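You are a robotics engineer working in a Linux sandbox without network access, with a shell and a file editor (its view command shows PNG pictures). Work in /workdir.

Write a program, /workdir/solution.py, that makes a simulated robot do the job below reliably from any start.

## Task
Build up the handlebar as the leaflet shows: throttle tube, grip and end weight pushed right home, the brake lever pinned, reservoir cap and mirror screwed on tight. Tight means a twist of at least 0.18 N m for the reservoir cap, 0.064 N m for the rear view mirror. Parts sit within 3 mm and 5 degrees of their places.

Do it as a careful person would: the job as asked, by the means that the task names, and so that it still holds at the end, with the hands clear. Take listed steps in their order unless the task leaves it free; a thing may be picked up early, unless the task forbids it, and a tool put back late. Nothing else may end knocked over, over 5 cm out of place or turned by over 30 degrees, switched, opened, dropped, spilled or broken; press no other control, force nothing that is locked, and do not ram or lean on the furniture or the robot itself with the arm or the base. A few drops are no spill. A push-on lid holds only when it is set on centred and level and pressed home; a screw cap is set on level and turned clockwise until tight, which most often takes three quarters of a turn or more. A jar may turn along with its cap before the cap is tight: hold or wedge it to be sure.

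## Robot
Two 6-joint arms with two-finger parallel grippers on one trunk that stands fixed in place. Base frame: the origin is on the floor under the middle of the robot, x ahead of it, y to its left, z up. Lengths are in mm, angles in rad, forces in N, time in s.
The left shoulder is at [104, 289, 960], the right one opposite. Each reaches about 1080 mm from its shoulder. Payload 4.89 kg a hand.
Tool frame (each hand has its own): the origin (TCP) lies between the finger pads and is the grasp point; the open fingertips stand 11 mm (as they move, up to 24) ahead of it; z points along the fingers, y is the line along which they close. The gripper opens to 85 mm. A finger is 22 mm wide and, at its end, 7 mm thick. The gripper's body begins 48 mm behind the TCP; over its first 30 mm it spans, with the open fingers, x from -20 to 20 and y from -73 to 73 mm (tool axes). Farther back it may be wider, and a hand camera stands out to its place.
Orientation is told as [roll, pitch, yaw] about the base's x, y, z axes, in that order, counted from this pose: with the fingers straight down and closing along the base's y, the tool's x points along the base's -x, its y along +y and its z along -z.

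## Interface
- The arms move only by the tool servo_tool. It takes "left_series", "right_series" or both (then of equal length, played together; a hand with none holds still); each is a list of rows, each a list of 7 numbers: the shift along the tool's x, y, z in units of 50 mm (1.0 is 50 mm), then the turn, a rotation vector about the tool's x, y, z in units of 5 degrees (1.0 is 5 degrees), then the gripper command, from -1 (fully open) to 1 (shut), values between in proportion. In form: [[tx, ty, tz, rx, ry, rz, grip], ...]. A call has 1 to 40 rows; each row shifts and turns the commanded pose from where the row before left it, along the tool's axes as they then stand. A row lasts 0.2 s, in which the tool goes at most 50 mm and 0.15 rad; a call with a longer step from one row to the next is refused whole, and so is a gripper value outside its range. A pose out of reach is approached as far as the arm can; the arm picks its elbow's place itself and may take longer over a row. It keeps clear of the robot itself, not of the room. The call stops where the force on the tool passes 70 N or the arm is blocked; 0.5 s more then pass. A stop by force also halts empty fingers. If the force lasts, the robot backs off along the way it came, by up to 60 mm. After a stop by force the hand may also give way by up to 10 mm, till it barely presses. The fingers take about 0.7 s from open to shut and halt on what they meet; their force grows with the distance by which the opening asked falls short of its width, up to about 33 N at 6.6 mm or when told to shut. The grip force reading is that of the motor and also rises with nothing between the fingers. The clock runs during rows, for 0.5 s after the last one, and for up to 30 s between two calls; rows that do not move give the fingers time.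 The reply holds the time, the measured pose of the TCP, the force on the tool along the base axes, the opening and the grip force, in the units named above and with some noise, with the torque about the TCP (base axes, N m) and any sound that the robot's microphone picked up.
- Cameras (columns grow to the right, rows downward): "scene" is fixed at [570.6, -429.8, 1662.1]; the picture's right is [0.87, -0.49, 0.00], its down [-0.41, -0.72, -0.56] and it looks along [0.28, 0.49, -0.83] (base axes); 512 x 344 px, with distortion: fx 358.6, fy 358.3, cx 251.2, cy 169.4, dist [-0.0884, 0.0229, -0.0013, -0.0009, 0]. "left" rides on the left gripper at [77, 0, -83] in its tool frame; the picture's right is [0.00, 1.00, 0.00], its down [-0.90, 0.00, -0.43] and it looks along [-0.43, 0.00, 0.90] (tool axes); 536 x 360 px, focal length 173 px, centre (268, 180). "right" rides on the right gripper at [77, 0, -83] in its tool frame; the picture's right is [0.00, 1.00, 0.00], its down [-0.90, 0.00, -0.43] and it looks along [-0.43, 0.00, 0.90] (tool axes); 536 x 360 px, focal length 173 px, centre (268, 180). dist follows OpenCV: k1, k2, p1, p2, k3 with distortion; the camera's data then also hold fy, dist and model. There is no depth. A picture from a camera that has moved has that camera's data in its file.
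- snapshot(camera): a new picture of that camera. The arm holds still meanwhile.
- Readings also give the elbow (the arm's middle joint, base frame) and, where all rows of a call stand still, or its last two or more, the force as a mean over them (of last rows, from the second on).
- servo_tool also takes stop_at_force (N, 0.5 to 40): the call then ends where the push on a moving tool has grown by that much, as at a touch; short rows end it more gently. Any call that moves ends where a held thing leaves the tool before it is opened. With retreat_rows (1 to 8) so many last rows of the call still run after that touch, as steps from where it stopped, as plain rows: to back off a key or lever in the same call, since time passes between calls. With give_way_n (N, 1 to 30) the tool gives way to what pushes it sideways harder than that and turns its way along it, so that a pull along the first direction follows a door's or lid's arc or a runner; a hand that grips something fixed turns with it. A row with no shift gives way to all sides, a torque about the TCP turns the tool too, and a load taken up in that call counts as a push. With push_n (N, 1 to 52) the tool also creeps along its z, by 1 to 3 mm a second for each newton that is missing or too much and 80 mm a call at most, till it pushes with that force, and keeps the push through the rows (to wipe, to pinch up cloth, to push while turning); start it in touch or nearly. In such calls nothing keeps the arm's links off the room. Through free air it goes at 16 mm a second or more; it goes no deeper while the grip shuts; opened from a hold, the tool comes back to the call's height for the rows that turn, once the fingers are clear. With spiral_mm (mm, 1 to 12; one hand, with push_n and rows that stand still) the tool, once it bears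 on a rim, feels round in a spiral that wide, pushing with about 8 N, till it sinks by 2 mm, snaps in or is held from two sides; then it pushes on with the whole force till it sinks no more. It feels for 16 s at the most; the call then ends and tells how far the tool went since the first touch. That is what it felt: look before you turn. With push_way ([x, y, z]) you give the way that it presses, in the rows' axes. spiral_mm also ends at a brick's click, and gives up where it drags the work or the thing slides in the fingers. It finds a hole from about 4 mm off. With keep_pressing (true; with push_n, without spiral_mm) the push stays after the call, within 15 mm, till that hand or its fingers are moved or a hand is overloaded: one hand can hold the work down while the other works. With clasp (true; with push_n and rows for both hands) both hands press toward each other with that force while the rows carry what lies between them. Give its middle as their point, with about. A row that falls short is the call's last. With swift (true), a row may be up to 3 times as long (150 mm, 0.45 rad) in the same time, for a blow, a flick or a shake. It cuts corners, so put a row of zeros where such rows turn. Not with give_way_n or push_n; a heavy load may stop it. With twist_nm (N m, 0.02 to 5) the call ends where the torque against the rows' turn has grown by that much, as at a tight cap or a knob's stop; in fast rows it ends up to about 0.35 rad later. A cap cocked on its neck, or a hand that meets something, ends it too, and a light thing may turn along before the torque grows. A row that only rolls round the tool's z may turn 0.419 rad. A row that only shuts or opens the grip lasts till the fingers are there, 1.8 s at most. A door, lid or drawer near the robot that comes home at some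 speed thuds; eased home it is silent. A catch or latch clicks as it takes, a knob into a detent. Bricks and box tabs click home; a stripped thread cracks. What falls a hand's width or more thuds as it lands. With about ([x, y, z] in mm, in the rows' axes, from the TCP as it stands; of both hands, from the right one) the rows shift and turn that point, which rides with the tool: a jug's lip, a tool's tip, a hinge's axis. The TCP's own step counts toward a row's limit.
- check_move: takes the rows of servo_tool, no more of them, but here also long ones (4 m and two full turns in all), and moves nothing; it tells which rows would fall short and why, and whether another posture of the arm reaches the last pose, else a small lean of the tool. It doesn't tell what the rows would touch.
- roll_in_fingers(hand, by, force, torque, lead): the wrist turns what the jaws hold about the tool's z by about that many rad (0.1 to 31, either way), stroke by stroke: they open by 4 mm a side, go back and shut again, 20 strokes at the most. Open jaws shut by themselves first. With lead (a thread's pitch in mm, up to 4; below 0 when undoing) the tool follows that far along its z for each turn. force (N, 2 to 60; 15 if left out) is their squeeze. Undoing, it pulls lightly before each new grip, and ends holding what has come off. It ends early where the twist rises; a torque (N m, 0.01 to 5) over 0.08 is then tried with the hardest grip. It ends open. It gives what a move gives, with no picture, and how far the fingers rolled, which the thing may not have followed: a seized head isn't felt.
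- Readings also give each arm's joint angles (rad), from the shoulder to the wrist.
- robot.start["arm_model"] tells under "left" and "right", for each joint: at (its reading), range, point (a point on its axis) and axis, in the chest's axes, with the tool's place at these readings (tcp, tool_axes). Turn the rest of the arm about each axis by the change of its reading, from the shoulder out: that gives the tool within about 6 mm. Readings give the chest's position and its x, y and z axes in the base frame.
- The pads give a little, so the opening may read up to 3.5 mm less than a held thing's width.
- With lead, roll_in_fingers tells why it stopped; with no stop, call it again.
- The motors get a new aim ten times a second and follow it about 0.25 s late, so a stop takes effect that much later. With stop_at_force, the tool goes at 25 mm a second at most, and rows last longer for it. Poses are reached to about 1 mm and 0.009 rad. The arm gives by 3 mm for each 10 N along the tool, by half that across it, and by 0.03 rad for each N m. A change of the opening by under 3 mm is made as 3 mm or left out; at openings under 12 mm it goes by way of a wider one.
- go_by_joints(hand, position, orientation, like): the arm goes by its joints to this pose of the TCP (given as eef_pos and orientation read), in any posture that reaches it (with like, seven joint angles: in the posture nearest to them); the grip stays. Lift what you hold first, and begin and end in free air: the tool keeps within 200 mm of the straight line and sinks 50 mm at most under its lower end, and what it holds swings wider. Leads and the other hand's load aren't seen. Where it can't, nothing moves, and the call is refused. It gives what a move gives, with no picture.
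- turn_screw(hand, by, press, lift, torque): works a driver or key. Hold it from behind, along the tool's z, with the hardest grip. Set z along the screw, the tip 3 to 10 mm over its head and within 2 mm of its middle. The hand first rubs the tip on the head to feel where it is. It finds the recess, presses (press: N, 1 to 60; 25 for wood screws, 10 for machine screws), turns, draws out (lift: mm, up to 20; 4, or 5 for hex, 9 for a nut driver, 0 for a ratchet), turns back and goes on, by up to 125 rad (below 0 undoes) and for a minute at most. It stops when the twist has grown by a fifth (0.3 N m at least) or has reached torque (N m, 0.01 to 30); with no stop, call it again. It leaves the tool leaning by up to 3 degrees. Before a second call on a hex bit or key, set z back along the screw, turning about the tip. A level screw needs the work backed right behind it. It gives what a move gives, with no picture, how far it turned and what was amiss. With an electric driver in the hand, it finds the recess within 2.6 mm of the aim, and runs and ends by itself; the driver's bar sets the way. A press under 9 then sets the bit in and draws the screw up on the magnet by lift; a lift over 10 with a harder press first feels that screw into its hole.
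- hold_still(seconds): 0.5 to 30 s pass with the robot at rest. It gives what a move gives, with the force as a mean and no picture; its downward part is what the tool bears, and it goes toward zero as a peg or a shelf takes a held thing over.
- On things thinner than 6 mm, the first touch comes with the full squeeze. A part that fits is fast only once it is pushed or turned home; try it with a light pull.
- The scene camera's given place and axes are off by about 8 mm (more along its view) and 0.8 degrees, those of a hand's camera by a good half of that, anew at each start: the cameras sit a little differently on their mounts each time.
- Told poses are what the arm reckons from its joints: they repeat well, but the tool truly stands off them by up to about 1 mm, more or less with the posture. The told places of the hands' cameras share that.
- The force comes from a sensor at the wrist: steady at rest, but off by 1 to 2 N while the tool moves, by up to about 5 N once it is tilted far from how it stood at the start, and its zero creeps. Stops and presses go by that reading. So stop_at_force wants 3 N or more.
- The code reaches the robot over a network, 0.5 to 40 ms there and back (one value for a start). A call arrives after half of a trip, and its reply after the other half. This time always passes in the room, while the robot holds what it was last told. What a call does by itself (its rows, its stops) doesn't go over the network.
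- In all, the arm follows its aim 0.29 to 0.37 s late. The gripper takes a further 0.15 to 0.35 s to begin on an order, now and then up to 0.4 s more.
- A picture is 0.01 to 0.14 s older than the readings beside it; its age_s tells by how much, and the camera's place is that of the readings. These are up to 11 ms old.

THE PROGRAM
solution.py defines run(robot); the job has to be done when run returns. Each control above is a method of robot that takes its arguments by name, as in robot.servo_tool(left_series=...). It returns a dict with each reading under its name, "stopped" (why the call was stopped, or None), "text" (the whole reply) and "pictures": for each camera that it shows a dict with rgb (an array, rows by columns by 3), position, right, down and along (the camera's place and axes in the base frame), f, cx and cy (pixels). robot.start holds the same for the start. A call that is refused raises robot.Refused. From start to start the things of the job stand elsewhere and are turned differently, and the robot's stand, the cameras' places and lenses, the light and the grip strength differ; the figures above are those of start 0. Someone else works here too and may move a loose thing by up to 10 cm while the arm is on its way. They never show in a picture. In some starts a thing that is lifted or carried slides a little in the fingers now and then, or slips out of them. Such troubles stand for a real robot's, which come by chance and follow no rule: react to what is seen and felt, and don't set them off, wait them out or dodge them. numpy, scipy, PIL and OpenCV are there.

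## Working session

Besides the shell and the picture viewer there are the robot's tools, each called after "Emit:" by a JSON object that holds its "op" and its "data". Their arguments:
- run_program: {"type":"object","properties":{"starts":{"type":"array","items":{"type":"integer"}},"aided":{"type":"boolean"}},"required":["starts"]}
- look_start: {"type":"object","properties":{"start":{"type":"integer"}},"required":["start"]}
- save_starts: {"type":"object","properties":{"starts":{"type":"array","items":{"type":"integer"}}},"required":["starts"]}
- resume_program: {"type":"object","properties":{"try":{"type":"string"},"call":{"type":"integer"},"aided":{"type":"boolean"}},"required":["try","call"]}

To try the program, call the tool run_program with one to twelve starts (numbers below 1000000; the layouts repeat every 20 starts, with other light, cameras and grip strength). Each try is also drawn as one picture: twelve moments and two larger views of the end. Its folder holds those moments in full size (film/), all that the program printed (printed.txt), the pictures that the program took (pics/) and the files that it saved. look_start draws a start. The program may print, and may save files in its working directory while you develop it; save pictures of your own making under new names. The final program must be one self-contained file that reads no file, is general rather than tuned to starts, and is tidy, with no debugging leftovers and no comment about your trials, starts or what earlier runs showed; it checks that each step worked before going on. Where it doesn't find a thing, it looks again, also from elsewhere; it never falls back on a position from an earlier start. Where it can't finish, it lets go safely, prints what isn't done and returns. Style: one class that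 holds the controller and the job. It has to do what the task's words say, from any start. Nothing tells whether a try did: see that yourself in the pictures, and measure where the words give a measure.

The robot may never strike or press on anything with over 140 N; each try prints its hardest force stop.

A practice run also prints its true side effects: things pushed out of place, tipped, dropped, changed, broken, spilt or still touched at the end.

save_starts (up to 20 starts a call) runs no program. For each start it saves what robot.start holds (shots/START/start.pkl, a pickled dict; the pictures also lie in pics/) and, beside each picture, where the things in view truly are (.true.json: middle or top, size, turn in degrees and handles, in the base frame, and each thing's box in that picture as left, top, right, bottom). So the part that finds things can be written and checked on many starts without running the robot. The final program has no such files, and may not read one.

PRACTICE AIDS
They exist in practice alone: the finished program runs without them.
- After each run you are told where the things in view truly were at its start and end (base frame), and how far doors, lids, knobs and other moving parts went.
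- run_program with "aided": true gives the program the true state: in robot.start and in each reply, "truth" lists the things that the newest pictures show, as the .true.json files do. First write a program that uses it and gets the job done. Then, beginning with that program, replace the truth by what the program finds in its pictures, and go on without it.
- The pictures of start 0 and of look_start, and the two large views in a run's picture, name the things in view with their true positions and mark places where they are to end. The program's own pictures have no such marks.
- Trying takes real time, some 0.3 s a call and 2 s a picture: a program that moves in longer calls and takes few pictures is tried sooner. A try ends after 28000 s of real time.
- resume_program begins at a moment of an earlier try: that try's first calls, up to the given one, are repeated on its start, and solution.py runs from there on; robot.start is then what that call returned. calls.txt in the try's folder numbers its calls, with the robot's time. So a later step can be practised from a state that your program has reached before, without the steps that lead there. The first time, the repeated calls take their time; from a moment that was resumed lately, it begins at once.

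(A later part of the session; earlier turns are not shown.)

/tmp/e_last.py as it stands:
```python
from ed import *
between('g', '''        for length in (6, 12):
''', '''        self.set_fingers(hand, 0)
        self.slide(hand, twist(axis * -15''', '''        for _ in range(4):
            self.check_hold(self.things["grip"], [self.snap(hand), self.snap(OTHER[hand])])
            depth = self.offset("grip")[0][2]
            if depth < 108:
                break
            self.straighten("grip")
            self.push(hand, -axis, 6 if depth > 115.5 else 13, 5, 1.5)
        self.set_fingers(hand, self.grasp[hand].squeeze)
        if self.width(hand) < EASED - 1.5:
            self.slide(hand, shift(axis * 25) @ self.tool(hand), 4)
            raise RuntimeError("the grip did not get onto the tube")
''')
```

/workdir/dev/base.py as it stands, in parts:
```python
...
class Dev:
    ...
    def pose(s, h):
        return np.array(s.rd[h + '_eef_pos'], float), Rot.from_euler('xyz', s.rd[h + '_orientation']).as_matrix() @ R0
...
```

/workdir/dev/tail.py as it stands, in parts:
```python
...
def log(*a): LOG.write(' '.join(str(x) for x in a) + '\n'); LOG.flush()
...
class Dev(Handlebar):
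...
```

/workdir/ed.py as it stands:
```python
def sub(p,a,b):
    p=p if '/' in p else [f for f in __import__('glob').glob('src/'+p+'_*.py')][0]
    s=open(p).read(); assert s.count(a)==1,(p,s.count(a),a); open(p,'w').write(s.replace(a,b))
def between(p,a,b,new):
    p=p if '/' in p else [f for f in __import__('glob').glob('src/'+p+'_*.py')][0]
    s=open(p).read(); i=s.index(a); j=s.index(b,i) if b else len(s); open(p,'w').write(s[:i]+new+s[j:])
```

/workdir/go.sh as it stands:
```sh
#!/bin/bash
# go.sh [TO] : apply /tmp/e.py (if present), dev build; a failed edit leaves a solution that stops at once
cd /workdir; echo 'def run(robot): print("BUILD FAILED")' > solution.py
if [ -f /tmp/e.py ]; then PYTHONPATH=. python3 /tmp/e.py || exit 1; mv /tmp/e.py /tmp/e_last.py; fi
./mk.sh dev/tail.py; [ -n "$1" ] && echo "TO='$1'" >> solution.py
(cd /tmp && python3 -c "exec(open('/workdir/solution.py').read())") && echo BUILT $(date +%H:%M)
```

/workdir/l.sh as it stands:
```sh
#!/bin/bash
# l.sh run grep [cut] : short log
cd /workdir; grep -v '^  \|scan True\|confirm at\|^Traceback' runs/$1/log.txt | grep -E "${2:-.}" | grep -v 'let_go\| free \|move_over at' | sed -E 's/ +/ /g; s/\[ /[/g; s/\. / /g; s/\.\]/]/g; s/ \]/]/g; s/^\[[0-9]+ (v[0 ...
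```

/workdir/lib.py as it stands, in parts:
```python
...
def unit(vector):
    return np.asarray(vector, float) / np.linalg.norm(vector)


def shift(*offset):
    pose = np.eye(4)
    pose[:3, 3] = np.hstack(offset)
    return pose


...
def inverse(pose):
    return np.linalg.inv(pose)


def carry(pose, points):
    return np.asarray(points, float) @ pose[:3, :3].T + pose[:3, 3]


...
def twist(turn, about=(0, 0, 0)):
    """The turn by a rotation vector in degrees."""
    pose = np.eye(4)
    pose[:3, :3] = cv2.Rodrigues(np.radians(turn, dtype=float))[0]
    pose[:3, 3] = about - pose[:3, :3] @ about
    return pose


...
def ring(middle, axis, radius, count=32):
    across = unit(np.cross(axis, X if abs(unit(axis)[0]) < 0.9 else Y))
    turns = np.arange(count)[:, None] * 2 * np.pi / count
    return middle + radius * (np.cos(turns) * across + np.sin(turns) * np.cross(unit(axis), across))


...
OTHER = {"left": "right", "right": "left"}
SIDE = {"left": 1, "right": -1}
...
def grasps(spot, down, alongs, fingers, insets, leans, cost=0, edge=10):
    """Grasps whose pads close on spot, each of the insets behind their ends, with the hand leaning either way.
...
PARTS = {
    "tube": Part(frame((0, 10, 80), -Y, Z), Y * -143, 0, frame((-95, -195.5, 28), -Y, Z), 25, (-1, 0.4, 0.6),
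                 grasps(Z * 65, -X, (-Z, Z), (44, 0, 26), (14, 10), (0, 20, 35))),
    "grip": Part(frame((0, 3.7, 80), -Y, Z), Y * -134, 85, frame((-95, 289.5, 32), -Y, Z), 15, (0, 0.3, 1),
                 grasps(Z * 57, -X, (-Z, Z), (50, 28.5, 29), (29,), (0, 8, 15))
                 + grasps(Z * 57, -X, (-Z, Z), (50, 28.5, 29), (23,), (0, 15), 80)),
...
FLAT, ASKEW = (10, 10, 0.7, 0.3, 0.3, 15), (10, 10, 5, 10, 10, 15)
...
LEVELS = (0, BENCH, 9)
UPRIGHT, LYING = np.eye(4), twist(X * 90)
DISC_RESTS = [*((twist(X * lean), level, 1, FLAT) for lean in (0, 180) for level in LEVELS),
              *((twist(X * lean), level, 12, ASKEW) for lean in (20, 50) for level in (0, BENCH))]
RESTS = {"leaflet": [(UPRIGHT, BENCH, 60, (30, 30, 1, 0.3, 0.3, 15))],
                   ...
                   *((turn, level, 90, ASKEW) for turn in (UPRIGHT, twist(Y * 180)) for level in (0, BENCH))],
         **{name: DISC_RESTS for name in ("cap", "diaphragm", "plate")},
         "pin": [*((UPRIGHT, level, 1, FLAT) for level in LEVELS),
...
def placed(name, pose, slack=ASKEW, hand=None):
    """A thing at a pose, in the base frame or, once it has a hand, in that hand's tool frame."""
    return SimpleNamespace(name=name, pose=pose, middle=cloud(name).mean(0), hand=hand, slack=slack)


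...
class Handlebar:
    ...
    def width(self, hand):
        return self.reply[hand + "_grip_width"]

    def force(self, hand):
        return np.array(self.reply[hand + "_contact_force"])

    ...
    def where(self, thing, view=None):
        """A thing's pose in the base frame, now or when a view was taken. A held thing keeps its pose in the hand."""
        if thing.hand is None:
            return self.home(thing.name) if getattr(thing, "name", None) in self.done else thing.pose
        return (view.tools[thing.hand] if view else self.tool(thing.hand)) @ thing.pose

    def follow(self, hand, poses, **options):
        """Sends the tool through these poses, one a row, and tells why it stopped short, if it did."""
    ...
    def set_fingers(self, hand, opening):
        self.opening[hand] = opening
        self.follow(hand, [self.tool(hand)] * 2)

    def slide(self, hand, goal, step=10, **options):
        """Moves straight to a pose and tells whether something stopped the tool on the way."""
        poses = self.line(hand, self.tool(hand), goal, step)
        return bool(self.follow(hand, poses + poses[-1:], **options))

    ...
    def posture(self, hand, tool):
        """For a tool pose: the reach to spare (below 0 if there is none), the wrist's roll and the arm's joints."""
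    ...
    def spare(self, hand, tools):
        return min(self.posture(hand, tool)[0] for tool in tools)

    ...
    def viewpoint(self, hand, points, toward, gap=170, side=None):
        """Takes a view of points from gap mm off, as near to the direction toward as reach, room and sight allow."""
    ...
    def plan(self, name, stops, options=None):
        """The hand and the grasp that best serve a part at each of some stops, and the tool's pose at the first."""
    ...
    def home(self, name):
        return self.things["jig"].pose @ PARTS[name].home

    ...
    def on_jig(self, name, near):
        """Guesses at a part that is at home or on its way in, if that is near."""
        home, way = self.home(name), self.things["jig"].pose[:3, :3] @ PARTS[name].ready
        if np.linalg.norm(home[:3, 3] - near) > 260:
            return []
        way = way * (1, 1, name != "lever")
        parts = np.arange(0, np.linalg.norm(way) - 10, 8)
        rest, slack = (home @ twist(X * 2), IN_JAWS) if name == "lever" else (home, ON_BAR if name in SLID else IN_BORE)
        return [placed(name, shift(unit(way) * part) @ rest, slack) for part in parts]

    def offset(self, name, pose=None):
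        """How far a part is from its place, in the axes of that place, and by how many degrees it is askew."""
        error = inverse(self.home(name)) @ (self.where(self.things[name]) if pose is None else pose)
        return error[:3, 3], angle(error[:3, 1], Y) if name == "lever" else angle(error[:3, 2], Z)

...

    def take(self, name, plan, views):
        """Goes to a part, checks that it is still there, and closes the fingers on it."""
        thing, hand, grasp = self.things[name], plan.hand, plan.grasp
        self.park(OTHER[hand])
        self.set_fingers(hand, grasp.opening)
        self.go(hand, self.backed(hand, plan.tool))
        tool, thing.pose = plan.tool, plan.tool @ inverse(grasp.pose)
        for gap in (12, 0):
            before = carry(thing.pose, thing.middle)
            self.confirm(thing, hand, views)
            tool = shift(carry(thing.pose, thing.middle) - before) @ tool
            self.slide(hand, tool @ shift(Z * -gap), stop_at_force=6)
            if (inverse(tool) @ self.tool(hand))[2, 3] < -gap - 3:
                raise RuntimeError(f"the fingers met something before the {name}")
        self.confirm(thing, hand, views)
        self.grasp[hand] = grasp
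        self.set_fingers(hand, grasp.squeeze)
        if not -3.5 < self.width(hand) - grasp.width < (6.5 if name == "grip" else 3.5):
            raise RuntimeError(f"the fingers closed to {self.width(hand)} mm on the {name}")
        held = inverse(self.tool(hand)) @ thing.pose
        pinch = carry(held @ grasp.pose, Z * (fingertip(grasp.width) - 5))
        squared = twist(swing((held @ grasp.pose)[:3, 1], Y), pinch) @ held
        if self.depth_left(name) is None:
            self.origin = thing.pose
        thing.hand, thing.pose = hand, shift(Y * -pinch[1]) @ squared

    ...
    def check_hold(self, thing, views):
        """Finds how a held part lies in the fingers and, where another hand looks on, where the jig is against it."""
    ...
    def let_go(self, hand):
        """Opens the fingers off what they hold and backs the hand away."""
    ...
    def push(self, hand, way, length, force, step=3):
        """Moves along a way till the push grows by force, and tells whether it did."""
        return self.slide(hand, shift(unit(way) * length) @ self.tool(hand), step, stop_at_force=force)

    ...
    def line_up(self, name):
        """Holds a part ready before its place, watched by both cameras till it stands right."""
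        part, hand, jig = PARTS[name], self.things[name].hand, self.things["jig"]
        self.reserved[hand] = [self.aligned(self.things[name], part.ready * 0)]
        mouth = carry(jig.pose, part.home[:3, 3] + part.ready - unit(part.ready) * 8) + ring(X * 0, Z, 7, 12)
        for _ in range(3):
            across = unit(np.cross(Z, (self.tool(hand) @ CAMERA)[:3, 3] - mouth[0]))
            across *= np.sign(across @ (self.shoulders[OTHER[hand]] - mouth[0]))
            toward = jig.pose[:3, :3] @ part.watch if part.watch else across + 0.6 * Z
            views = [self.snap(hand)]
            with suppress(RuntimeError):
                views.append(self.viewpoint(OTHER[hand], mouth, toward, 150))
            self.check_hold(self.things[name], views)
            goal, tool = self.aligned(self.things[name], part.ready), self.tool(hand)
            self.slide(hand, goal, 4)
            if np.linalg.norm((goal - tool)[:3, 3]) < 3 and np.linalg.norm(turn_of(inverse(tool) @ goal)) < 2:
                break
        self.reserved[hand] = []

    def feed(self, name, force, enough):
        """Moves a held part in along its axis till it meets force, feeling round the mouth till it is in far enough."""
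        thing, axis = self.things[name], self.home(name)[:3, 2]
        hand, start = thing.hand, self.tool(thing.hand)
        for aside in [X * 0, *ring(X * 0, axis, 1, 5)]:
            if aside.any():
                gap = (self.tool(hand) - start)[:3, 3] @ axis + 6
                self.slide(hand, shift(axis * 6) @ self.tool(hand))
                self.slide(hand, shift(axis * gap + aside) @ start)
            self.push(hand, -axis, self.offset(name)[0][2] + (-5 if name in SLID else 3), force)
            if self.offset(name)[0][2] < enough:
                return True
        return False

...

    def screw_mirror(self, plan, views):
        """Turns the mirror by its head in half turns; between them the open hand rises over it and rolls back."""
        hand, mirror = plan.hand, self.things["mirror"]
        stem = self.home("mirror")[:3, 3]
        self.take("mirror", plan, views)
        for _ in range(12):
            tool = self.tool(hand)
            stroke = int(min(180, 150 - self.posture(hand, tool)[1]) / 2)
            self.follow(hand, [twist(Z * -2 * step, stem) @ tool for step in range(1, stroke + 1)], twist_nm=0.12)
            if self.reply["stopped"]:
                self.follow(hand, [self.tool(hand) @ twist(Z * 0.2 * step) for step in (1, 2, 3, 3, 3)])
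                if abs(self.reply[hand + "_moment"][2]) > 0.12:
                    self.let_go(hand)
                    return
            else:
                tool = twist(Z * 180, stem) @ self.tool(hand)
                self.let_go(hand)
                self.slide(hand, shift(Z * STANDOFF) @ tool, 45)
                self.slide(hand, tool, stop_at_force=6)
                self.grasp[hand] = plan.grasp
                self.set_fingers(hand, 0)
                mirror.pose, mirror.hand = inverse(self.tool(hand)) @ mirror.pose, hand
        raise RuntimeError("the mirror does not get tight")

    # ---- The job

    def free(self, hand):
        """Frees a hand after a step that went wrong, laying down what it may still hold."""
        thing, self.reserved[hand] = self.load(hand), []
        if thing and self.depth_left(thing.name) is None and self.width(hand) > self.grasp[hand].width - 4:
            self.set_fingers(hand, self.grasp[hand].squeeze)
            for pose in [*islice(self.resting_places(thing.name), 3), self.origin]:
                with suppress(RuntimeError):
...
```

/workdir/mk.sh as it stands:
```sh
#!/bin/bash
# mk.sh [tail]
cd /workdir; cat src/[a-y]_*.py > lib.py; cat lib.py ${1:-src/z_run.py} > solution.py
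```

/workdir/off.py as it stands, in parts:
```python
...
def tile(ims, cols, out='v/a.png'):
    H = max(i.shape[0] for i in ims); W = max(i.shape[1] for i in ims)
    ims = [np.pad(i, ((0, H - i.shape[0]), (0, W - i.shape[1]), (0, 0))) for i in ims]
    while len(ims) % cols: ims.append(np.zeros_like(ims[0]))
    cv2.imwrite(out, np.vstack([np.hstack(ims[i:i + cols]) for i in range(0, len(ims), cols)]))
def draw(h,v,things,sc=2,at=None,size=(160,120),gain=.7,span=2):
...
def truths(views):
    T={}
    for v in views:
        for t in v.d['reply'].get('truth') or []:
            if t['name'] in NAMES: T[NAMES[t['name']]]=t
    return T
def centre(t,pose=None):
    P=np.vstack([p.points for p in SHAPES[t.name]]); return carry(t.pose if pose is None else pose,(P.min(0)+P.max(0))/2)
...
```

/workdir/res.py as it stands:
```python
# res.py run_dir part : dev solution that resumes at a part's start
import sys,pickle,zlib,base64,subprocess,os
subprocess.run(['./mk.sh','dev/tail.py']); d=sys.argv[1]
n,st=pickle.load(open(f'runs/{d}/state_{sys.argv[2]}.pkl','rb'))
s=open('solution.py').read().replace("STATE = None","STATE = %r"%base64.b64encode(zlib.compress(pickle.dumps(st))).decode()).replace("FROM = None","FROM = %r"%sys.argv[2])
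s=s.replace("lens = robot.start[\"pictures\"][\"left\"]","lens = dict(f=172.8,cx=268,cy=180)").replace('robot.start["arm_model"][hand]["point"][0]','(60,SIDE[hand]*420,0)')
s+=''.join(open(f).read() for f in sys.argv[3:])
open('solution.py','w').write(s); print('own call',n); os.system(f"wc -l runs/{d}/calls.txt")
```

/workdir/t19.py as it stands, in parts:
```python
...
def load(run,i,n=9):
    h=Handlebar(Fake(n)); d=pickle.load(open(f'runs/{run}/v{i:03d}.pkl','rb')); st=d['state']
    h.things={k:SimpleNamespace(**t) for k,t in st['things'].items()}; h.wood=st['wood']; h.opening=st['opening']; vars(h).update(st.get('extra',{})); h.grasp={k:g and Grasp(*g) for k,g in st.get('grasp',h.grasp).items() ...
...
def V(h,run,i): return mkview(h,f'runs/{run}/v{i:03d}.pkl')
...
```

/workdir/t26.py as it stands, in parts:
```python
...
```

View /workdir/v/a.png

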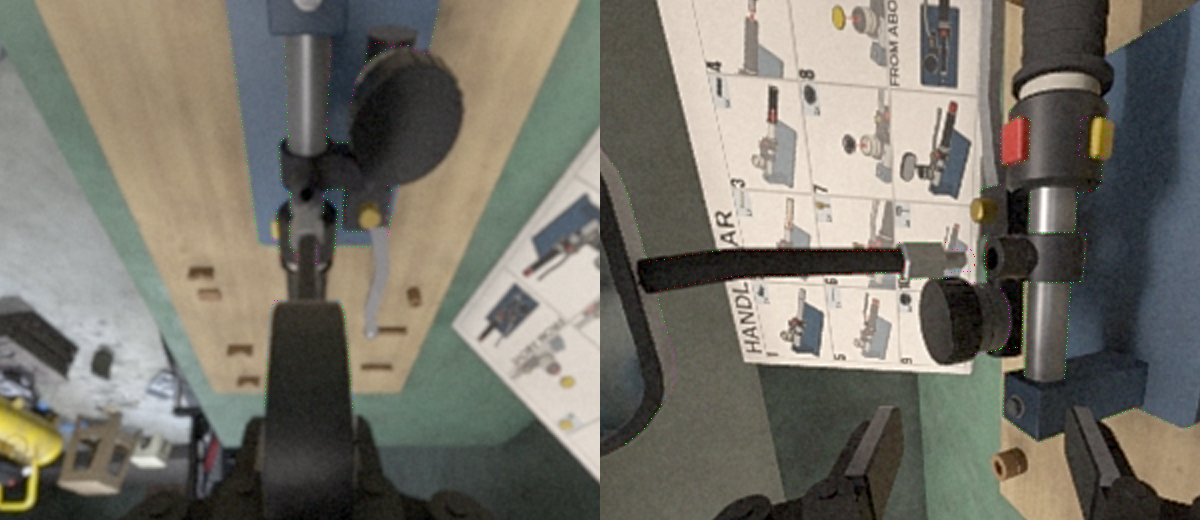

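```bash
cd /workdir && cat > /tmp/e.py <<'EOF'
from ed import *
between('g', '''    def screw_mirror(''', '''    # ---- The job''', '''    def raised(self, hand, tool):
        """A tool pose lifted over the mirror, leaning as far toward the shoulder as the arm needs to reach it."""
        axis = unit(np.cross(tool[:3, 3] - self.shoulders[hand], Z))
        poses = [shift(Z * (52 + 0.7 * lean)) @ twist(axis * lean, tool[:3, 3]) @ tool for lean in range(0, 21, 4)]
        return next((pose for pose in poses if self.spare(hand, [pose]) > 10), poses[-1])

    def screw_mirror(self, plan, views):
        """Turns the mirror by its head in half turns; between them the open hand rises over it and rolls back."""
        hand, mirror, stem = plan.hand, self.things["mirror"], self.home("mirror")[:3, 3]
        self.take("mirror", plan, views)
        tool = self.tool(hand)
        for _ in range(12):
            room = int(np.clip(150 - self.posture(hand, tool)[1], 2, 180))
            stroke = [twist(Z * -turn, stem) @ tool for turn in range(2, room + 1, 2)]
            if self.follow(hand, stroke, twist_nm=0.12):
                self.follow(hand, [self.tool(hand) @ twist(Z * 0.2 * step) for step in (1, 2, 3, 3, 3)])
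                if abs(self.reply[hand + "_moment"][2]) > 0.12:
                    self.let_go(hand)
                    return
                tool = self.tool(hand)
                continue
            tool = twist(Z * 180, stem) @ stroke[-1]
            self.set_fingers(hand, 60)
            self.slide(hand, self.raised(hand, stroke[-1]), 12)
            self.slide(hand, self.raised(hand, tool), 45)
            self.slide(hand, tool, stop_at_force=6)
            mirror.pose = inverse(tool) @ stroke[-1] @ mirror.pose
            self.close_on("mirror", hand, plan.grasp)
        raise RuntimeError("the mirror does not get tight")

''')
sub('g', '''        self.grasp[hand] = grasp
        self.set_fingers(hand, grasp.squeeze)
        if not -3.5 < self.width(hand) - grasp.width < (6.5 if name == "grip" else 3.5):
            raise RuntimeError(f"the fingers closed to {self.width(hand)} mm on the {name}")
''', '''        self.close_on(name, hand, grasp)
''')
sub('g', '''    def take(self, name, plan, views):
''', '''    def close_on(self, name, hand, grasp):
        self.grasp[hand] = grasp
        self.set_fingers(hand, grasp.squeeze)
        if not -3.5 < self.width(hand) - grasp.width < (6.5 if name == "grip" else 3.5):
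            raise RuntimeError(f"the fingers closed to {self.width(hand)} mm on the {name}")

    def take(self, name, plan, views):
''')
sub('g', '''        return [placed(name, shift(unit(way) * part) @ rest, slack) for part in parts]''',
'''        yaws = range(0, 360, 30 if name == "mirror" else 360)
        return [placed(name, shift(unit(way) * part) @ rest @ twist(Z * yaw), slack) for part, yaw in product(parts, yaws)]''')
sub('c', '''         **{name: DISC_RESTS for name in ("cap", "diaphragm", "plate")},''', '''         "cap": DISC_RESTS, "diaphragm": DISC_RESTS + UPSIDE_DOWN, "plate": DISC_RESTS + UPSIDE_DOWN,''')
sub('c', '''DISC_RESTS = [*((twist(X * lean), level, 1, FLAT) for lean in (0, 180) for level in LEVELS),
''', '''UPSIDE_DOWN = [(twist(X * 180), level, 1, FLAT) for level in LEVELS]
DISC_RESTS = [*((UPRIGHT, level, 1, FLAT) for level in LEVELS),
''')
EOF
./go.sh; cat > /tmp/x.py <<'EOF'

def feed(s, name, force, enough):
    t=s.things[name]; h=t.hand; axis=s.home(name)[:3,2]
    s.slide(h, shift(2.2,1.0,0)@s.tool(h))
    s.push(h,-axis,s.offset(name)[0][2]+3,force)
    a=s.tool(h); t0=s.reply['time_s']
    s.follow(h,[s.tool(h)]*2,push_n=8,spiral_mm=4,push_way=[float(v) for v in -axis@s.tool(h)[:3,:3]])
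    log('SPIRAL',s.reply['stopped'],[l for l in s.reply['text'].split('\n') if ':' not in l[:25]],(s.tool(h)-a)[:3,3],s.reply['time_s']-t0,s.offset(name),s.force(h))
    return s.offset(name)[0][2]<enough
Dev.feed=feed
EOF
python3 res.py 048_start16 mirror /tmp/x.py
```

```text
BUILT 00:20
932 runs/048_start16/calls.txt
own call 342
```

Emit:
{"op": "resume_program", "data": {"try": "048_start16", "call": 342, "aided": true}}

```text
start 16: the program ran to its end; ended at 1101 s after 112 calls; force stops 0; side effects: none; picture: runs/053_start16/film.png
truly, at the start (base frame, mm): throttle tube middle [709.0, -338.0, 782.0], turned -33.0 degrees; rubber grip middle [709.0, 150.0, 786.0], turned -122.0 degrees; bar end weight middle [689.0, -176.0, 776.0], turned -92.0 degrees; brake lever middle [911.0, -315.0, 770.0], turned -90.0 degrees; pivot pin middle [913.0, -107.0, 760.0], turned 40.0 degrees; rubber diaphragm middle [694.0, 274.0, 760.0], turned 112.0 degrees; diaphragm plate middle [774.0, 293.0, 748.0], turned -168.0 degrees; reservoir cap middle [869.0, 145.0, 763.0], turned -90.0 degrees; rear view mirror middle [929.0, 215.0, 835.0], turned -90.0 degrees
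truly, at the end (base frame, mm): rubber grip middle [804.0, -135.0, 833.0], turned 5.0 degrees; bar end weight middle [804.0, -194.0, 833.0], turned 90.0 degrees; brake lever middle [854.0, -99.0, 832.0], turned -91.0 degrees; pivot pin middle [844.0, -29.0, 839.0], turned 98.0 degrees; reservoir cap middle [848.0, 31.0, 871.0], turned -117.0 degrees; rear view mirror middle [804.0, 0.0, 937.0], turned -89.0 degrees
```

```bash
cd /workdir && cat runs/053_start16/log.txt | grep -v confirm | cut -c1-330 | sed -E 's/ +/ /g'
```

```text
[6 v3 771s] mirror locate at [125.1 294.9 81.7] tilt 0 s.53/147,.55/121,.57/124 ERR [-0. -0.3 0.1] tilt 0
[14 v6 786s] mirror take at [125.4 295. 82.1] tilt 0 s.52/149,.52/121,.57/122,.76/132,.63/174,.55/171 l w16.0 F[0. 1.5 0.6]
[16 v7 788s] mirror check_hold at [125.4 294.2 121. ] tilt 1 s.54/150 l w16.0 F[ 0.4 1.5 -2. ] ERR [ 0.3 0. -0.7] tilt 0
[20 v9 797s] mirror check_hold off [-2.1 2.9 22.7] 1.5 s.66/94,.35/211 l w16.0 F[ 0.5 1.3 -1.7] ERR [-1.6 0.2 -1.7] tilt 1
[21 v9 799s] mirror line_up off [ 0.4 0.5 24.2] 0.3 s.66/94,.35/211 l w16.0 F[ 0.2 1.3 -2.1]
[23 v9 802s] mirror push True off [ 3.3 1.6 10.3] 0.3 s.66/94,.35/211 l w16.0 F[ 0.1 1. -0.1]
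SPIRAL None ["left joints allow a turn about the tool's z of: [1.745, -4.363]", 'the left tool went since the first touch: [-0.1, 0.4, -1.2]'] [ 0.1 0.5 -1.2] 17.200000000000045 (array([3.8, 0.4, 9.1]), np.float64(0.5830678636738779)) [0.3 0.3 6.1]
[25] MISS left [-0.5 0.1 -4.1] 5
[28 v11 823s] mirror check_hold off [ 2.1 5. 21.4] 2.4 s.61/81,.29/217 l w16.0 F[ 0.5 1.3 -2. ] ERR [-0.6 0.1 -2. ] tilt 2
[32 v13 827s] mirror check_hold off [-1.3 0.4 24. ] 0.4 s.63/89,.34/214 l w16.0 F[ 0.4 1.1 -1.5] ERR [-0.9 0.2 -1.5] tilt 0
[33 v13 830s] mirror line_up off [-1.7 0.1 23.5] 0.5 s.63/89,.34/214 l w16.0 F[ 0.3 1.1 -1.7]
[35 v13 833s] mirror push True off [-1. -0.2 1.9] 0.1 s.63/89,.34/214 l w16.0 F[-8.6 2.1 -1.4]
[36] STOP left stopped in row 2 (left hand): it sank and bears again, or is held from two sides; the commanded pose is now the measured one | []
SPIRAL stopped in row 2 (left hand): it sank and bears again, or is held from two sides; the commanded pose is now the measured one ["left joints allow a turn about the tool's z of: [1.745, -4.363]", 'the left tool went since the first touch: [-0.3, 0.1, -0.1]', 'stopped in row 2 (left hand): it sank and bears again, or is held 
 F [2.1 0.6 0.4] [-0.14, -0.03, 0.03]
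[38 v13 841s] mirror let_go off [-0.3 -0.5 1.8] 0.4 s.63/89,.34/214
[45 v16 855s] mirror locate off [-0.1 0.3 3.4] 0.3 s.71/125,.59/96,.66/100 ERR [-0.2 0.5 -0.4] tilt 0
[53 v19 871s] mirror take off [-0.1 0.2 3.6] 0.4 s.71/124,.59/96,.66/100,.70/106,.68/128,.70/115 r w16.0 F[-1.2 -0.2 0.2]
 F [-1.3 0. 2.4] [-0.02, -0.21, 0.27]
[104 v19 1087s] mirror let_go off [-0.5 1.1 2.8] 0.3 s.71/124,.59/96,.66/100,.70/106,.68/128,.70/115
[104 v19 1087s] mirror screw_mirror off [-0.5 1.1 2.8] 0.3 s.71/124,.59/96,.66/100,.70/106,.68/128,.70/115
[110 v22 1095s] mirror locate off [-0. 0.6 -0.3] 0.4 s.69/115,.58/96,.65/94 ERR [-0.8 0.1 -1.3] tilt 0
== mirror cpu 16
```

```bash
cd /workdir && cat > t28.py <<'EOF'
exec(open('t19.py').read())
ims=[]
for run,i in (('053_start16',9),('053_start16',13),('048_start7',166),('048_start7',168)):
    name='mirror'
    h,v=load(run,i); a=V(h,run,i-1); v=V(h,run,i); t=h.things[name]; h.grasp[t.hand]=PARTS[name].grasps[0]; h.check_hold(t,[a,v]); t=h.things[name]
    T=truths([a,v])['mirror']; print(t.scores,t.counts,h.offset(name),h.things['jig'].pose[:3,3],centre(t,h.where(t))-T['centre'],T['tilt'],T['yaw'], h.tool(t.hand)[:3,2])
    ims.append(draw(h,a,[t,h.things['jig']],sc=5,at=h.where(t)[:3,3]+Z*30,size=(64,130)))
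tile(ims,4)
EOF
timeout 100 python3 t28.py
```

```text
[0.66 0.35] [ 94. 211.] (array([-2.13,  2.93, 22.75]), np.float64(1.493749698463294)) [804.24 -79.53 753.96] [-1.59  0.19 -1.73] 1 -90.0 [-0.   -0.48 -0.87]
[0.63 0.34] [ 89. 214.] (array([-1.31,  0.41, 24.04]), np.float64(0.37605083008315343)) [804.31 -79.67 753.98] [-0.85  0.19 -1.45] 0 -90.0 [-0.01 -0.53 -0.85]
[0.56 0.32] [ 85. 210.] (array([-2.1 ,  0.66, 24.77]), np.float64(0.7694277946554916)) [ 803.65 -129.45  753.89] [-0.69  0.83 -1.97] 0 -90.0 [-0.   -0.5  -0.87]
[0.54 0.33] [ 85. 210.] (array([ 0.89,  0.44, 23.5 ]), np.float64(0.37556874299686693)) [ 804.03 -129.63  753.8 ] [-1.73  0.77 -2.32] 1 -89.0 [ 0.02 -0.5  -0.86]
```

View /workdir/v/a.png

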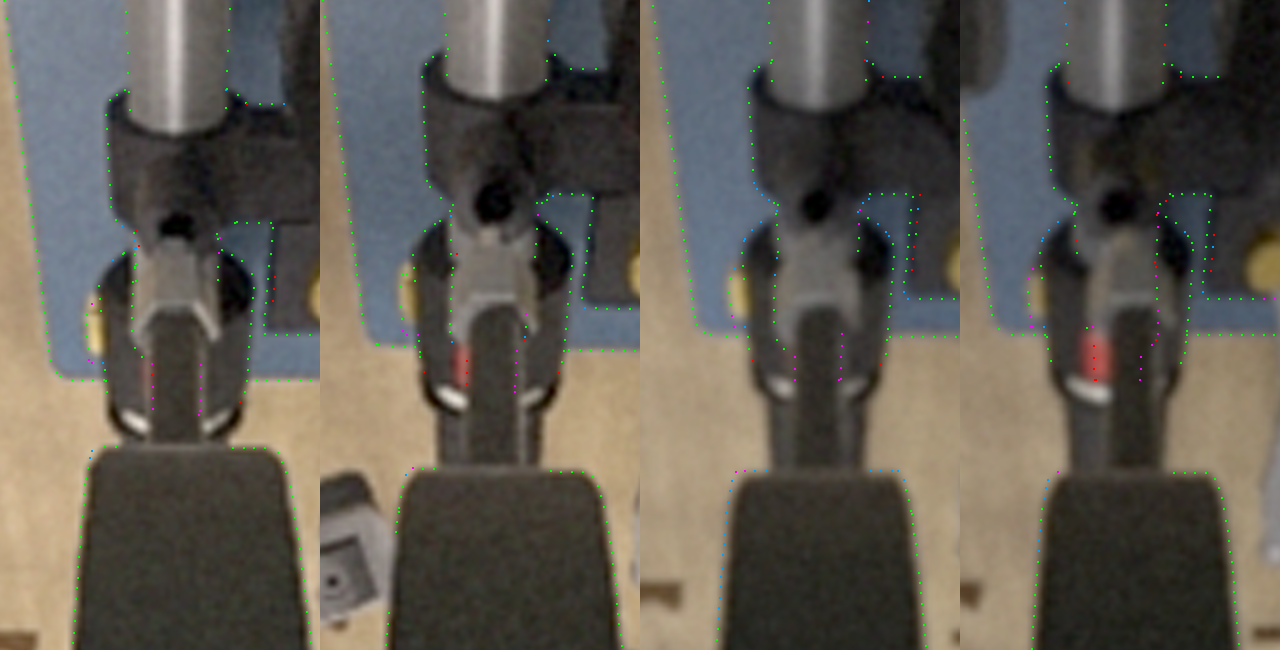

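```bash
cd /workdir && cat > /tmp/e.py <<'EOF'
from ed import *
sub('g', '''            with suppress(RuntimeError):
                views.append(self.viewpoint(OTHER[hand], mouth, toward, 150))
''', '''            for turn in (0, SIDE[hand] * 75) if name == "mirror" else (0,):
                with suppress(RuntimeError):
                    views.append(self.viewpoint(OTHER[hand], mouth, carry(twist(Z * turn), toward), 150))
''')
sub('g', '*ring(X * 0, axis, 1, 5)]', '*ring(X * 0, axis, 1.3, 6)]')
EOF
./go.sh;  cat > /tmp/x.py <<'EOF'

def screw(s,*a): raise SystemExit
Dev.screw=lambda s,*a: (s.done.add('mirror'), 1/0)
EOF
python3 res.py 048_start7 mirror /tmp/x.py
```

```text
BUILT 00:42
555 runs/048_start7/calls.txt
own call 426
```

```bash
cd /workdir && ./go.sh
```

```text
BUILT 00:42
```

Emit:
{"op": "run_program", "data": {"starts": [21,22,24,5,6,8], "aided": true}}

```text
start 21: the program ran to its end; ended at 1081 s after 448 calls; force stops 0; side effects: none; picture: runs/054_start21/film.png
truly, at the start (base frame, mm): throttle tube middle [709.0, -338.0, 782.0], turned -33.0 degrees; rubber grip middle [709.0, 150.0, 786.0], turned -122.0 degrees; bar end weight middle [689.0, -176.0, 776.0], turned -92.0 degrees; brake lever middle [911.0, -315.0, 770.0], turned -90.0 degrees; rubber diaphragm middle [731.0, 290.0, 754.0], turned 31.0 degrees; diaphragm plate middle [645.0, 178.0, 759.0], turned -144.0 degrees; reservoir cap middle [869.0, 145.0, 763.0], turned -90.0 degrees; rear view mirror middle [929.0, 215.0, 835.0], turned -90.0 degrees
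truly, at the end (base frame, mm): rubber grip middle [803.0, -135.0, 833.0], turned 0.0 degrees; bar end weight middle [803.0, -194.0, 833.0], turned 90.0 degrees; brake lever middle [853.0, -100.0, 832.0], turned -92.0 degrees; pivot pin middle [843.0, -29.0, 839.0], turned -134.0 degrees; reservoir cap middle [847.0, 31.0, 871.0], turned -132.0 degrees; rear view mirror middle [803.0, 0.0, 937.0], turned -90.0 degrees

start 22: the program ran to its end; ended at 633 s after 299 calls; force stops 0; side effects: none; picture: runs/054_start22/film.png
truly, at the start (base frame, mm): throttle tube middle [709.0, -387.0, 782.0], turned -38.0 degrees; rubber grip middle [709.0, 101.0, 786.0], turned -120.0 degrees; bar end weight middle [689.0, -226.0, 776.0], turned -92.0 degrees; brake lever middle [911.0, -365.0, 770.0], turned -90.0 degrees; pivot pin middle [972.0, -292.0, 756.0], turned -57.0 degrees; rubber diaphragm middle [792.0, 83.0, 760.0], turned 144.0 degrees; diaphragm plate middle [802.0, 273.0, 745.0], turned -21.0 degrees; reservoir cap middle [870.0, 125.0, 763.0], turned -131.0 degrees; rear view mirror middle [929.0, 165.0, 835.0], turned -90.0 degrees; handlebar middle [819.0, -104.0, 812.0], turned -90.0 degrees
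truly, at the end (base frame, mm): throttle tube middle [804.0, -182.0, 833.0], turned 178.0 degrees; rubber grip middle [857.0, -271.0, 773.0], turned -159.0 degrees; bar end weight middle [689.0, -226.0, 776.0], turned -97.0 degrees; brake lever middle [911.0, -365.0, 770.0], turned -90.0 degrees; pivot pin middle [972.0, -292.0, 756.0], turned -57.0 degrees; rubber diaphragm middle [792.0, 83.0, 760.0], turned 144.0 degrees; diaphragm plate middle [802.0, 273.0, 745.0], turned -21.0 degrees; reservoir cap middle [870.0, 125.0, 763.0], turned -131.0 degrees; rear view mirror middle [929.0, 165.0, 835.0], turned -90.0 degrees
Trying anew: the grip is not in the right hand.
Trying anew: the right hand has no clear way.
Trying anew: the right hand has no clear way.
Trying anew: the right hand has no clear way.
Trying anew: the right hand has no clear way.
Trying anew: the right hand has no clear way.
Trying anew: the right hand has no clear way.
Trying anew: the right hand has no clear way.
Trying anew: the right hand has no clear way.
Trying anew: the right hand has no clear way.
Stopped: the grip is not in its place. Not done: grip, weight, lever, pin, diaphragm, plate, cap, mirror.

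start 24: the program ran to its end; ended at 624 s after 253 calls; force stops 0; side effects: none; picture: runs/054_start24/film.png
truly, at the start (base frame, mm): throttle tube middle [709.0, -288.0, 782.0], turned -34.0 degrees; rubber grip middle [709.0, 200.0, 786.0], turned -122.0 degrees; bar end weight middle [689.0, -126.0, 776.0], turned -92.0 degrees; brake lever middle [911.0, -265.0, 770.0], turned -90.0 degrees; pivot pin middle [957.0, -104.0, 760.0], turned 149.0 degrees; rubber diaphragm middle [632.0, 263.0, 755.0], turned -83.0 degrees; diaphragm plate middle [765.0, 299.0, 759.0], turned 94.0 degrees; reservoir cap middle [867.0, 219.0, 763.0], turned 4.0 degrees; rear view mirror middle [929.0, 265.0, 835.0], turned -90.0 degrees; handlebar middle [819.0, -4.0, 812.0], turned -90.0 degrees
truly, at the end (base frame, mm): throttle tube middle [804.0, -83.0, 833.0], turned 87.0 degrees; rubber grip middle [804.0, -86.0, 833.0], turned 0.0 degrees; bar end weight middle [804.0, -145.0, 833.0], turned 88.0 degrees; brake lever middle [855.0, -50.0, 832.0], turned -90.0 degrees; pivot pin middle [955.0, -103.0, 761.0], turned 149.0 degrees; rubber diaphragm middle [632.0, 263.0, 755.0], turned -82.0 degrees; diaphragm plate middle [765.0, 299.0, 759.0], turned 94.0 degrees; reservoir cap middle [867.0, 219.0, 763.0], turned 4.0 degrees; rear view mirror middle [929.0, 265.0, 835.0], turned -90.0 degrees
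Trying anew: no hand can take the pin as it lies.
Trying anew: no hand can take the pin as it lies.
Trying anew: no hand can take the pin as it lies.
Trying anew: no hand can take the pin as it lies.
Trying anew: no hand can take the pin as it lies.
Trying anew: no hand can take the pin as it lies.
Trying anew: no hand can take the pin as it lies.
Trying anew: no hand can take the pin as it lies.
Trying anew: no hand can take the pin as it lies.
Trying anew: no hand can take the pin as it lies.
Trying anew: no hand can take the pin as it lies.
Stopped: the pin is not in its place. Not done: pin, diaphragm, plate, cap, mirror.

start 5: the program ran to its end; ended at 564 s after 256 calls; force stops 0; side effects: none; picture: runs/054_start5/film.png
truly, at the start (base frame, mm): throttle tube middle [709.0, -287.0, 782.0], turned -39.0 degrees; rubber grip middle [709.0, 201.0, 786.0], turned -120.0 degrees; bar end weight middle [689.0, -126.0, 776.0], turned -93.0 degrees; brake lever middle [911.0, -265.0, 770.0], turned -90.0 degrees; pivot pin middle [962.0, -107.0, 760.0], turned 85.0 degrees; rubber diaphragm middle [937.0, 175.0, 760.0], turned 76.0 degrees; diaphragm plate middle [714.0, 325.0, 759.0], turned 153.0 degrees; reservoir cap middle [853.0, 209.0, 763.0], turned -169.0 degrees; rear view mirror middle [929.0, 265.0, 835.0], turned -90.0 degrees; handlebar middle [819.0, -4.0, 812.0], turned -90.0 degrees
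truly, at the end (base frame, mm): rubber grip middle [804.0, -85.0, 833.0], turned 180.0 degrees; bar end weight middle [804.0, -144.0, 833.0], turned 90.0 degrees; brake lever middle [855.0, -50.0, 832.0], turned -90.0 degrees; pivot pin middle [995.0, -122.0, 746.0], turned 21.0 degrees; rubber diaphragm middle [937.0, 175.0, 760.0], turned 76.0 degrees; diaphragm plate middle [714.0, 325.0, 759.0], turned 153.0 degrees; reservoir cap middle [853.0, 209.0, 763.0], turned -169.0 degrees; rear view mirror middle [929.0, 265.0, 835.0], turned -90.0 degrees
Trying anew: no hand can take the pin as it lies.
Trying anew: no hand can take the pin as it lies.
Trying anew: no hand can take the pin as it lies.
Trying anew: no hand can take the pin as it lies.
Trying anew: no hand can take the pin as it lies.
Trying anew: no hand can take the pin as it lies.
Trying anew: no hand can take the pin as it lies.
Trying anew: no hand can take the pin as it lies.
Trying anew: no hand can take the pin as it lies.
Trying anew: no hand can take the pin as it lies.
Trying anew: no hand can take the pin as it lies.
Stopped: the pin is not in its place. Not done: pin, diaphragm, plate, cap, mirror.

start 6: the program ran to its end; ended at 1485 s after 664 calls; force stops 0; side effects: none; picture: runs/054_start6/film.png
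truly, at the start (base frame, mm): throttle tube middle [709.0, -288.0, 782.0], turned -39.0 degrees; rubber grip middle [709.0, 200.0, 786.0], turned -120.0 degrees; bar end weight middle [689.0, -126.0, 776.0], turned -92.0 degrees; brake lever middle [911.0, -265.0, 770.0], turned -90.0 degrees; pivot pin middle [960.0, -124.0, 760.0], turned -147.0 degrees; rubber diaphragm middle [642.0, 260.0, 760.0], turned 79.0 degrees; diaphragm plate middle [843.0, 317.0, 759.0], turned -171.0 degrees; reservoir cap middle [864.0, 249.0, 763.0], turned 152.0 degrees; rear view mirror middle [929.0, 265.0, 835.0], turned -90.0 degrees
truly, at the end (base frame, mm): rubber grip middle [803.0, -85.0, 833.0], turned 163.0 degrees; bar end weight middle [803.0, -145.0, 833.0], turned 90.0 degrees; brake lever middle [853.0, -50.0, 832.0], turned -91.0 degrees; pivot pin middle [843.0, 20.0, 839.0], turned 179.0 degrees; reservoir cap middle [847.0, 80.0, 871.0], turned 113.0 degrees; rear view mirror middle [803.0, 49.0, 937.0], turned -90.0 degrees
Trying anew: the fingers met something before the pin.
Trying anew: the fingers met something before the pin.
Trying anew: the fingers met something before the pin.
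Trying anew: the diaphragm is nowhere to be seen.
Trying anew: the diaphragm is not in the left hand.

start 8: the program ran to its end; ended at 257 s after 122 calls; force stops 0; side effects: none; picture: runs/054_start8/film.png
truly, at the start (base frame, mm): throttle tube middle [709.0, -288.0, 782.0], turned -40.0 degrees; rubber grip middle [709.0, 200.0, 786.0], turned -119.0 degrees; bar end weight middle [689.0, -126.0, 776.0], turned -93.0 degrees; brake lever middle [911.0, -265.0, 770.0], turned -90.0 degrees; pivot pin middle [976.0, -170.0, 756.0], turned 6.0 degrees; rubber diaphragm middle [823.0, 374.0, 746.0], turned 80.0 degrees; diaphragm plate middle [645.0, 134.0, 759.0], turned -64.0 degrees; reservoir cap middle [850.0, 238.0, 763.0], turned -58.0 degrees; rear view mirror middle [929.0, 265.0, 835.0], turned -90.0 degrees; handlebar middle [819.0, -4.0, 812.0], turned -90.0 degrees; handlebar board middle [804.0, -30.0, 761.0], turned -90.0 degrees
truly, at the end (base frame, mm): throttle tube middle [804.0, -83.0, 833.0], turned 141.0 degrees; rubber grip middle [832.0, -186.0, 773.0], turned -157.0 degrees; bar end weight middle [689.0, -126.0, 776.0], turned -95.0 degrees; brake lever middle [911.0, -265.0, 770.0], turned -90.0 degrees; pivot pin middle [976.0, -170.0, 756.0], turned 6.0 degrees; rubber diaphragm middle [823.0, 374.0, 746.0], turned 80.0 degrees; diaphragm plate middle [645.0, 134.0, 759.0], turned -64.0 degrees; reservoir cap middle [850.0, 238.0, 763.0], turned -58.0 degrees; rear view mirror middle [929.0, 265.0, 835.0], turned -90.0 degrees
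Trying anew: the grip did not get onto the tube.
Trying anew: the right hand has no clear way.
Trying anew: the right hand has no clear way.
Trying anew: the right hand has no clear way.
Trying anew: the right hand has no clear way.
Trying anew: the right hand has no clear way.
Trying anew: the right hand has no clear way.
Trying anew: the right hand has no clear way.
Trying anew: the right hand has no clear way.
Trying anew: the right hand has no clear way.
Stopped: the grip is not in its place. Not done: grip, weight, lever, pin, diaphragm, plate, cap, mirror.
```

```bash
cd /workdir; ./l.sh 054_start22 grip 135 | head -24; echo; ./l.sh 054_start8 grip 135 | head -16; timeout 200 python3 t26.py 054
```

```text
v27 grip locate at [-95.3 230.4 31.7] tilt 90 s.70/134,.75/133,.72/115 ERR [-0.3 0.3 0.8] tilt 90
v30 grip take at [-94.9 229.5 32.6] tilt 91 s.61/135,.67/135,.59/112,.69/159,.64/171,.60/154 r w29.3 F[-1 -0.3 -0.6]
v31 grip hold at [-95.5 229.4 61.5] tilt 90 s.75/119 r w29.3 F[0.9 -0.5 -1.2] ERR [0.5 -0.6 2.6] tilt 90
v33 grip hold off [-5 -15 135] 0.6 s.54/141,.61/55 r w29.3 F[-0.4 0.3 3.4] ERR [0.8 -0.1 1.3] tilt 90
v35 grip hold off [-0.1 -0.7 134.7] 0.2 s.56/140,.61/58 r w29.3 F[-0.1 0.3 3.9] ERR [0.8 -0.8 1.1] tilt 90
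v35 grip line_up off [0.5 0.1 133.3] 0.3 s.56/140,.61/58 r w29.3 F[-0.3 0.1 3.2]
v37 grip hold FAILED the grip is not in the right hand off [-0 0.3 119.5] 0.9 s.05/115,.23/52 r w32.3 F[0 0.4 4.1] ERR [-54 -28.5 62] t
v37 grip start_grip FAILED the grip is not in the right hand off [-0 0.3 119.5] 0.9 s.05/115,.23/52 r w32.3 F[0 0.4 4.1] ERR [-54 -28.5
v43 grip locate at [53 -147.1 20] tilt 92 s.73/125,.75/142,.57/125 ERR [0 -0.1 2.1] tilt 92
v46 grip take off [-56.8 -33.6 94.6] 19.5 s.70/124,.76/143,.56/126,.74/147,.67/184,.68/173 r w22.0 F[-0.7 -0.1 3.5]
v47 grip hold off [-20.9 -32.9 95.1] 19.4 s.71/120 r w22.0 F[-0.3 -0.5 -1.3] ERR [0.5 -0.7 0] tilt 92
v47 grip move_over FAILED the right hand has no clear way off [-20.9 -32.9 95.1] 19.4 s.71/120 r w22.0 F[-0.3 -0.5 -1.3] ERR [0.5 -0.7 
v47 grip push True off [-59 -34.1 94.5] 19.0 s.71/120 r w22.0 F[0.2 0.2 1.2]
v50 grip locate at [53.6 -147.2 18.9] tilt 91 s.50/124,.75/140,.65/122 ERR [0.6 -0.2 1] tilt 92
v53 grip take off [-58 -34.5 94.2] 19.0 s.44/126,.73/140,.59/124,.78/149,.69/180,.66/171 r w23.6 F[-0.9 -0.9 3.1]
v54 grip hold off [-22.1 -33.9 95.1] 19.2 s.72/121 r w23.6 F[0.2 0 -0.6] ERR [0.3 -0.8 -0.5] tilt 92
v54 grip move_over FAILED the right hand has no clear way off [-22.1 -33.9 95.1] 19.2 s.72/121 r w23.6 F[0.2 0 -0.6] ERR [0.3 -0.8 -0.5
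v54 grip push True off [-59.3 -34.3 94.3] 18.8 s.72/121 r w23.6 F[0.1 -0.6 -0.1]
v57 grip locate at [53.1 -146.9 19.1] tilt 91 s.50/122,.76/142,.65/123 ERR [0.1 0.1 1.2] tilt 92
v60 grip take off [-57.6 -33.9 94] 18.5 s.46/124,.75/142,.61/122,.76/148,.70/179,.66/172 r w23.2 F[-0.2 -0.6 2.9]
v61 grip hold off [-21.4 -33.6 94.8] 18.7 s.74/119 r w23.2 F[0 -0.4 -0.6] ERR [0.5 -0.6 -0.7] tilt 92
v61 grip move_over FAILED the right hand has no clear way off [-21.4 -33.6 94.8] 18.7 s.74/119 r w23.2 F[0 -0.4 -0.6] ERR [0.5 -0.6 -0.
v61 grip push True off [-59.8 -34.1 93.1] 18.7 s.74/119 r w23.2 F[-0.2 0.2 0.9]
v64 grip locate at [53.2 -145.4 18.8] tilt 91 s.49/126,.74/144,.63/122 ERR [0.2 -0.4 0.9] tilt 92

v27 grip locate at [-94.8 231.8 32.8] tilt 90 s.67/140,.73/137,.68/116 ERR [0.1 1 0.9] tilt 90
v30 grip take at [-93.9 231.8 35.5] tilt 90 s.60/139,.65/141,.63/116,.38/163,.28/157,.28/148 r w29.2 F[0.1 -0.1 1.7]
v31 grip hold at [-93.3 229.2 62.2] tilt 99 s.64/103 r w29.2 F[0.1 -0.7 -0.5] ERR [1.6 -2.7 -0.7] tilt 98
v33 grip hold off [-0 2.5 135.9] 0.9 s.52/104,.32/58 r w29.2 F[-1.2 0.8 2.7] ERR [0.6 -2.3 -1.5] tilt 90
v35 grip hold off [0.8 1 136.2] 0.2 s.49/104,.47/58 r w29.2 F[-1.6 0.5 2.9] ERR [0.6 -2.4 -1.3] tilt 90
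v35 grip line_up off [-0.7 -0.6 134.1] 0.3 s.49/104,.47/58 r w29.2 F[-1.7 0.2 3]
v37 grip hold off [0.1 -2.7 124.3] 7.1 s.44/101,.50/53 r w32.5 F[-2 -0.7 2.4] ERR [1.5 -2 -1.4] tilt 92
v37 grip straighten off [0.2 -0.1 123.7] 0.2 s.44/101,.50/53 r w32.5 F[-1.6 0.8 2.6]
v37 grip push False off [-0.3 -0.2 117.7] 0.2 s.44/101,.50/53 r w32.5 F[-1.6 -0.4 2.5]
v39 grip hold off [1.3 1.4 123.3] 3.8 s.55/97,.46/47 r w32.5 F[-1.6 -0.4 2.5] ERR [0.3 -3 -1.1] tilt 91
v39 grip straighten off [0.9 0.3 122.8] 0.2 s.55/97,.46/47 r w32.5 F[-1.3 0.2 2.6]
v39 grip push False off [0.1 -0.2 117.1] 0.2 s.55/97,.46/47 r w32.5 F[-1.7 -1 2.4]
v41 grip hold off [0.8 -0.5 123] 4.1 s.45/97,.52/50 r w32.5 F[-1.7 -1 2.4] ERR [0.5 -3.5 -1.5] tilt 92
v41 grip straighten off [0.6 0.4 123] 0.2 s.45/97,.52/50 r w32.5 F[-1.6 0.4 2.9]
v41 grip push False off [0.2 0.2 116.9] 0.2 s.45/97,.52/50 r w32.5 F[-2 -0.2 2.4]
v43 grip hold off [-0.3 1 119.2] 12.5 s.50/79,.64/46 r w32.5 F[-2 -0.2 2.4] ERR [-0.3 -1.6 -1.3] tilt 95
054_start21 r 70 d135 (0.6,-1.9) 0° in28 w28.5 | d118 (-2.0,-2.9) 5° in19 w32.8 | d113 (-0.3,0.3) 4° in15 w32.8 | d102 (0.0,0.5) 2° in15 w32.8
054_start22 r 1 d135 (-5.1,-15.0) 1° in2 w29.3 | d135 (-0.2,-0.6) 0° in2 w29.3 | d94 (-57.2,-32.8) 19° in10 w46.4 | d94 (-57.8,-33.4) 19° in11 w45.6 | d94 (-57.4,-33.1) 19° in11 w46.4 | d92 (-57.7,-33.4) 19° in10 w46.0
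054_start24 r 70 d134 (2.2,-0.9) 1° in16 w29.6 | d120 (-1.1,-2.7) 8° in5 w32.8 | d116 (-0.4,0.2) 0° in4 w32.8 | d110 (0.4,0.2) 0° in4 w33.1 | d97 (0.8,1.0) 0° in5 w34.7
054_start5 r 70 d133 (-0.1,-1.9) 0° in28 w28.9 | d118 (-1.6,-3.9) 10° in13 w32.9 | d114 (-0.2,-1.1) 4° in9 w33.2 | d101 (-0.6,-0.2) 0° in8 w33.2
054_start6 r 70 d134 (1.8,-0.5) 0° in27 w28.8 | d119 (-0.6,-0.3) 13° in13 w32.8 | d116 (0.9,1.1) 3° in12 w32.8 | d110 (1.5,0.5) 2° in11 w32.8 | d96 (0.7,1.8) 1° in12 w34.4
054_start8 r 70 d136 (-0.0,2.5) 1° in19 w29.2 | d136 (0.8,1.0) 0° in19 w29.2 | d124 (0.1,-2.7) 7° in9 w32.5 | d123 (1.3,1.4) 4° in7 w32.5 | d123 (0.8,-0.5) 4° in5 w32.5 | d119 (-0.3,1.0) 12° in-1 w32.5
```

```bash
cd /workdir && cat > sh.py <<'EOF'
# sh.py name run:i,i,i ... : crops with outlines
exec(open('t19.py').read())
name=sys.argv[1]; ims=[]; size=(268,180); sc=int(os.environ.get('SC',1))
for a in sys.argv[2:]:
    run,l=a.split(':')
    for i in map(int,l.split(',')):
        h,v=load(run,i); T=truths([v]).get(name); t=h.things.get(name)
        at=T['centre'] if T else carry(h.where(t,v),t.middle)
        im=draw(h,v,[t] if t and not os.environ.get('NO') else [],sc=sc,at=at,size=(400//sc,280//sc)); cv2.putText(im:=im.copy(),f'{run[-2:]}:{i}',(3,14),0,.5,(0,255,255)); ims.append(im)
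        print(run,i,v.camera[0],T and (T['centre'],T['tilt'],T['yaw']),'tool',h.tool(v.camera)[:3,3].round(),h.tool(v.camera)[:3,2].round(2))
tile(ims,min(len(ims),4))
EOF
timeout 100 python3 sh.py grip 054_start8:28,29,30,31 054_start22:30,31,32,33
```

```text
054_start8 28 r ([709.0, 200.0, 786.0], 90, -126.0) tool [709. 197. 836.] [ 0.    0.14 -0.99]
054_start8 29 r ([709.0, 200.0, 786.0], 90, -126.0) tool [710. 204. 793.] [ 0.    0.14 -0.99]
054_start8 30 r ([709.0, 200.0, 786.0], 90, -126.0) tool [710. 205. 781.] [ 0.    0.15 -0.99]
054_start8 31 r ([709.0, 201.0, 817.0], 98, 99.0) tool [710. 206. 821.] [ 0.    0.15 -0.99]
054_start22 30 r ([709.0, 101.0, 786.0], 90, -127.0) tool [709. 102. 781.] [-0.  0. -1.]
054_start22 31 r ([708.0, 101.0, 814.0], 90, 1.0) tool [709. 102. 821.] [-0.    0.01 -1.  ]
054_start22 32 r ([819.0, -320.0, 830.0], 90, 0.0) tool [ 800. -318.  838.] [ 0.94  0.   -0.34]
054_start22 33 l ([819.0, -320.0, 830.0], 90, 0.0) tool [ 802. -208.  963.] [ 0.37 -0.31 -0.88]
```

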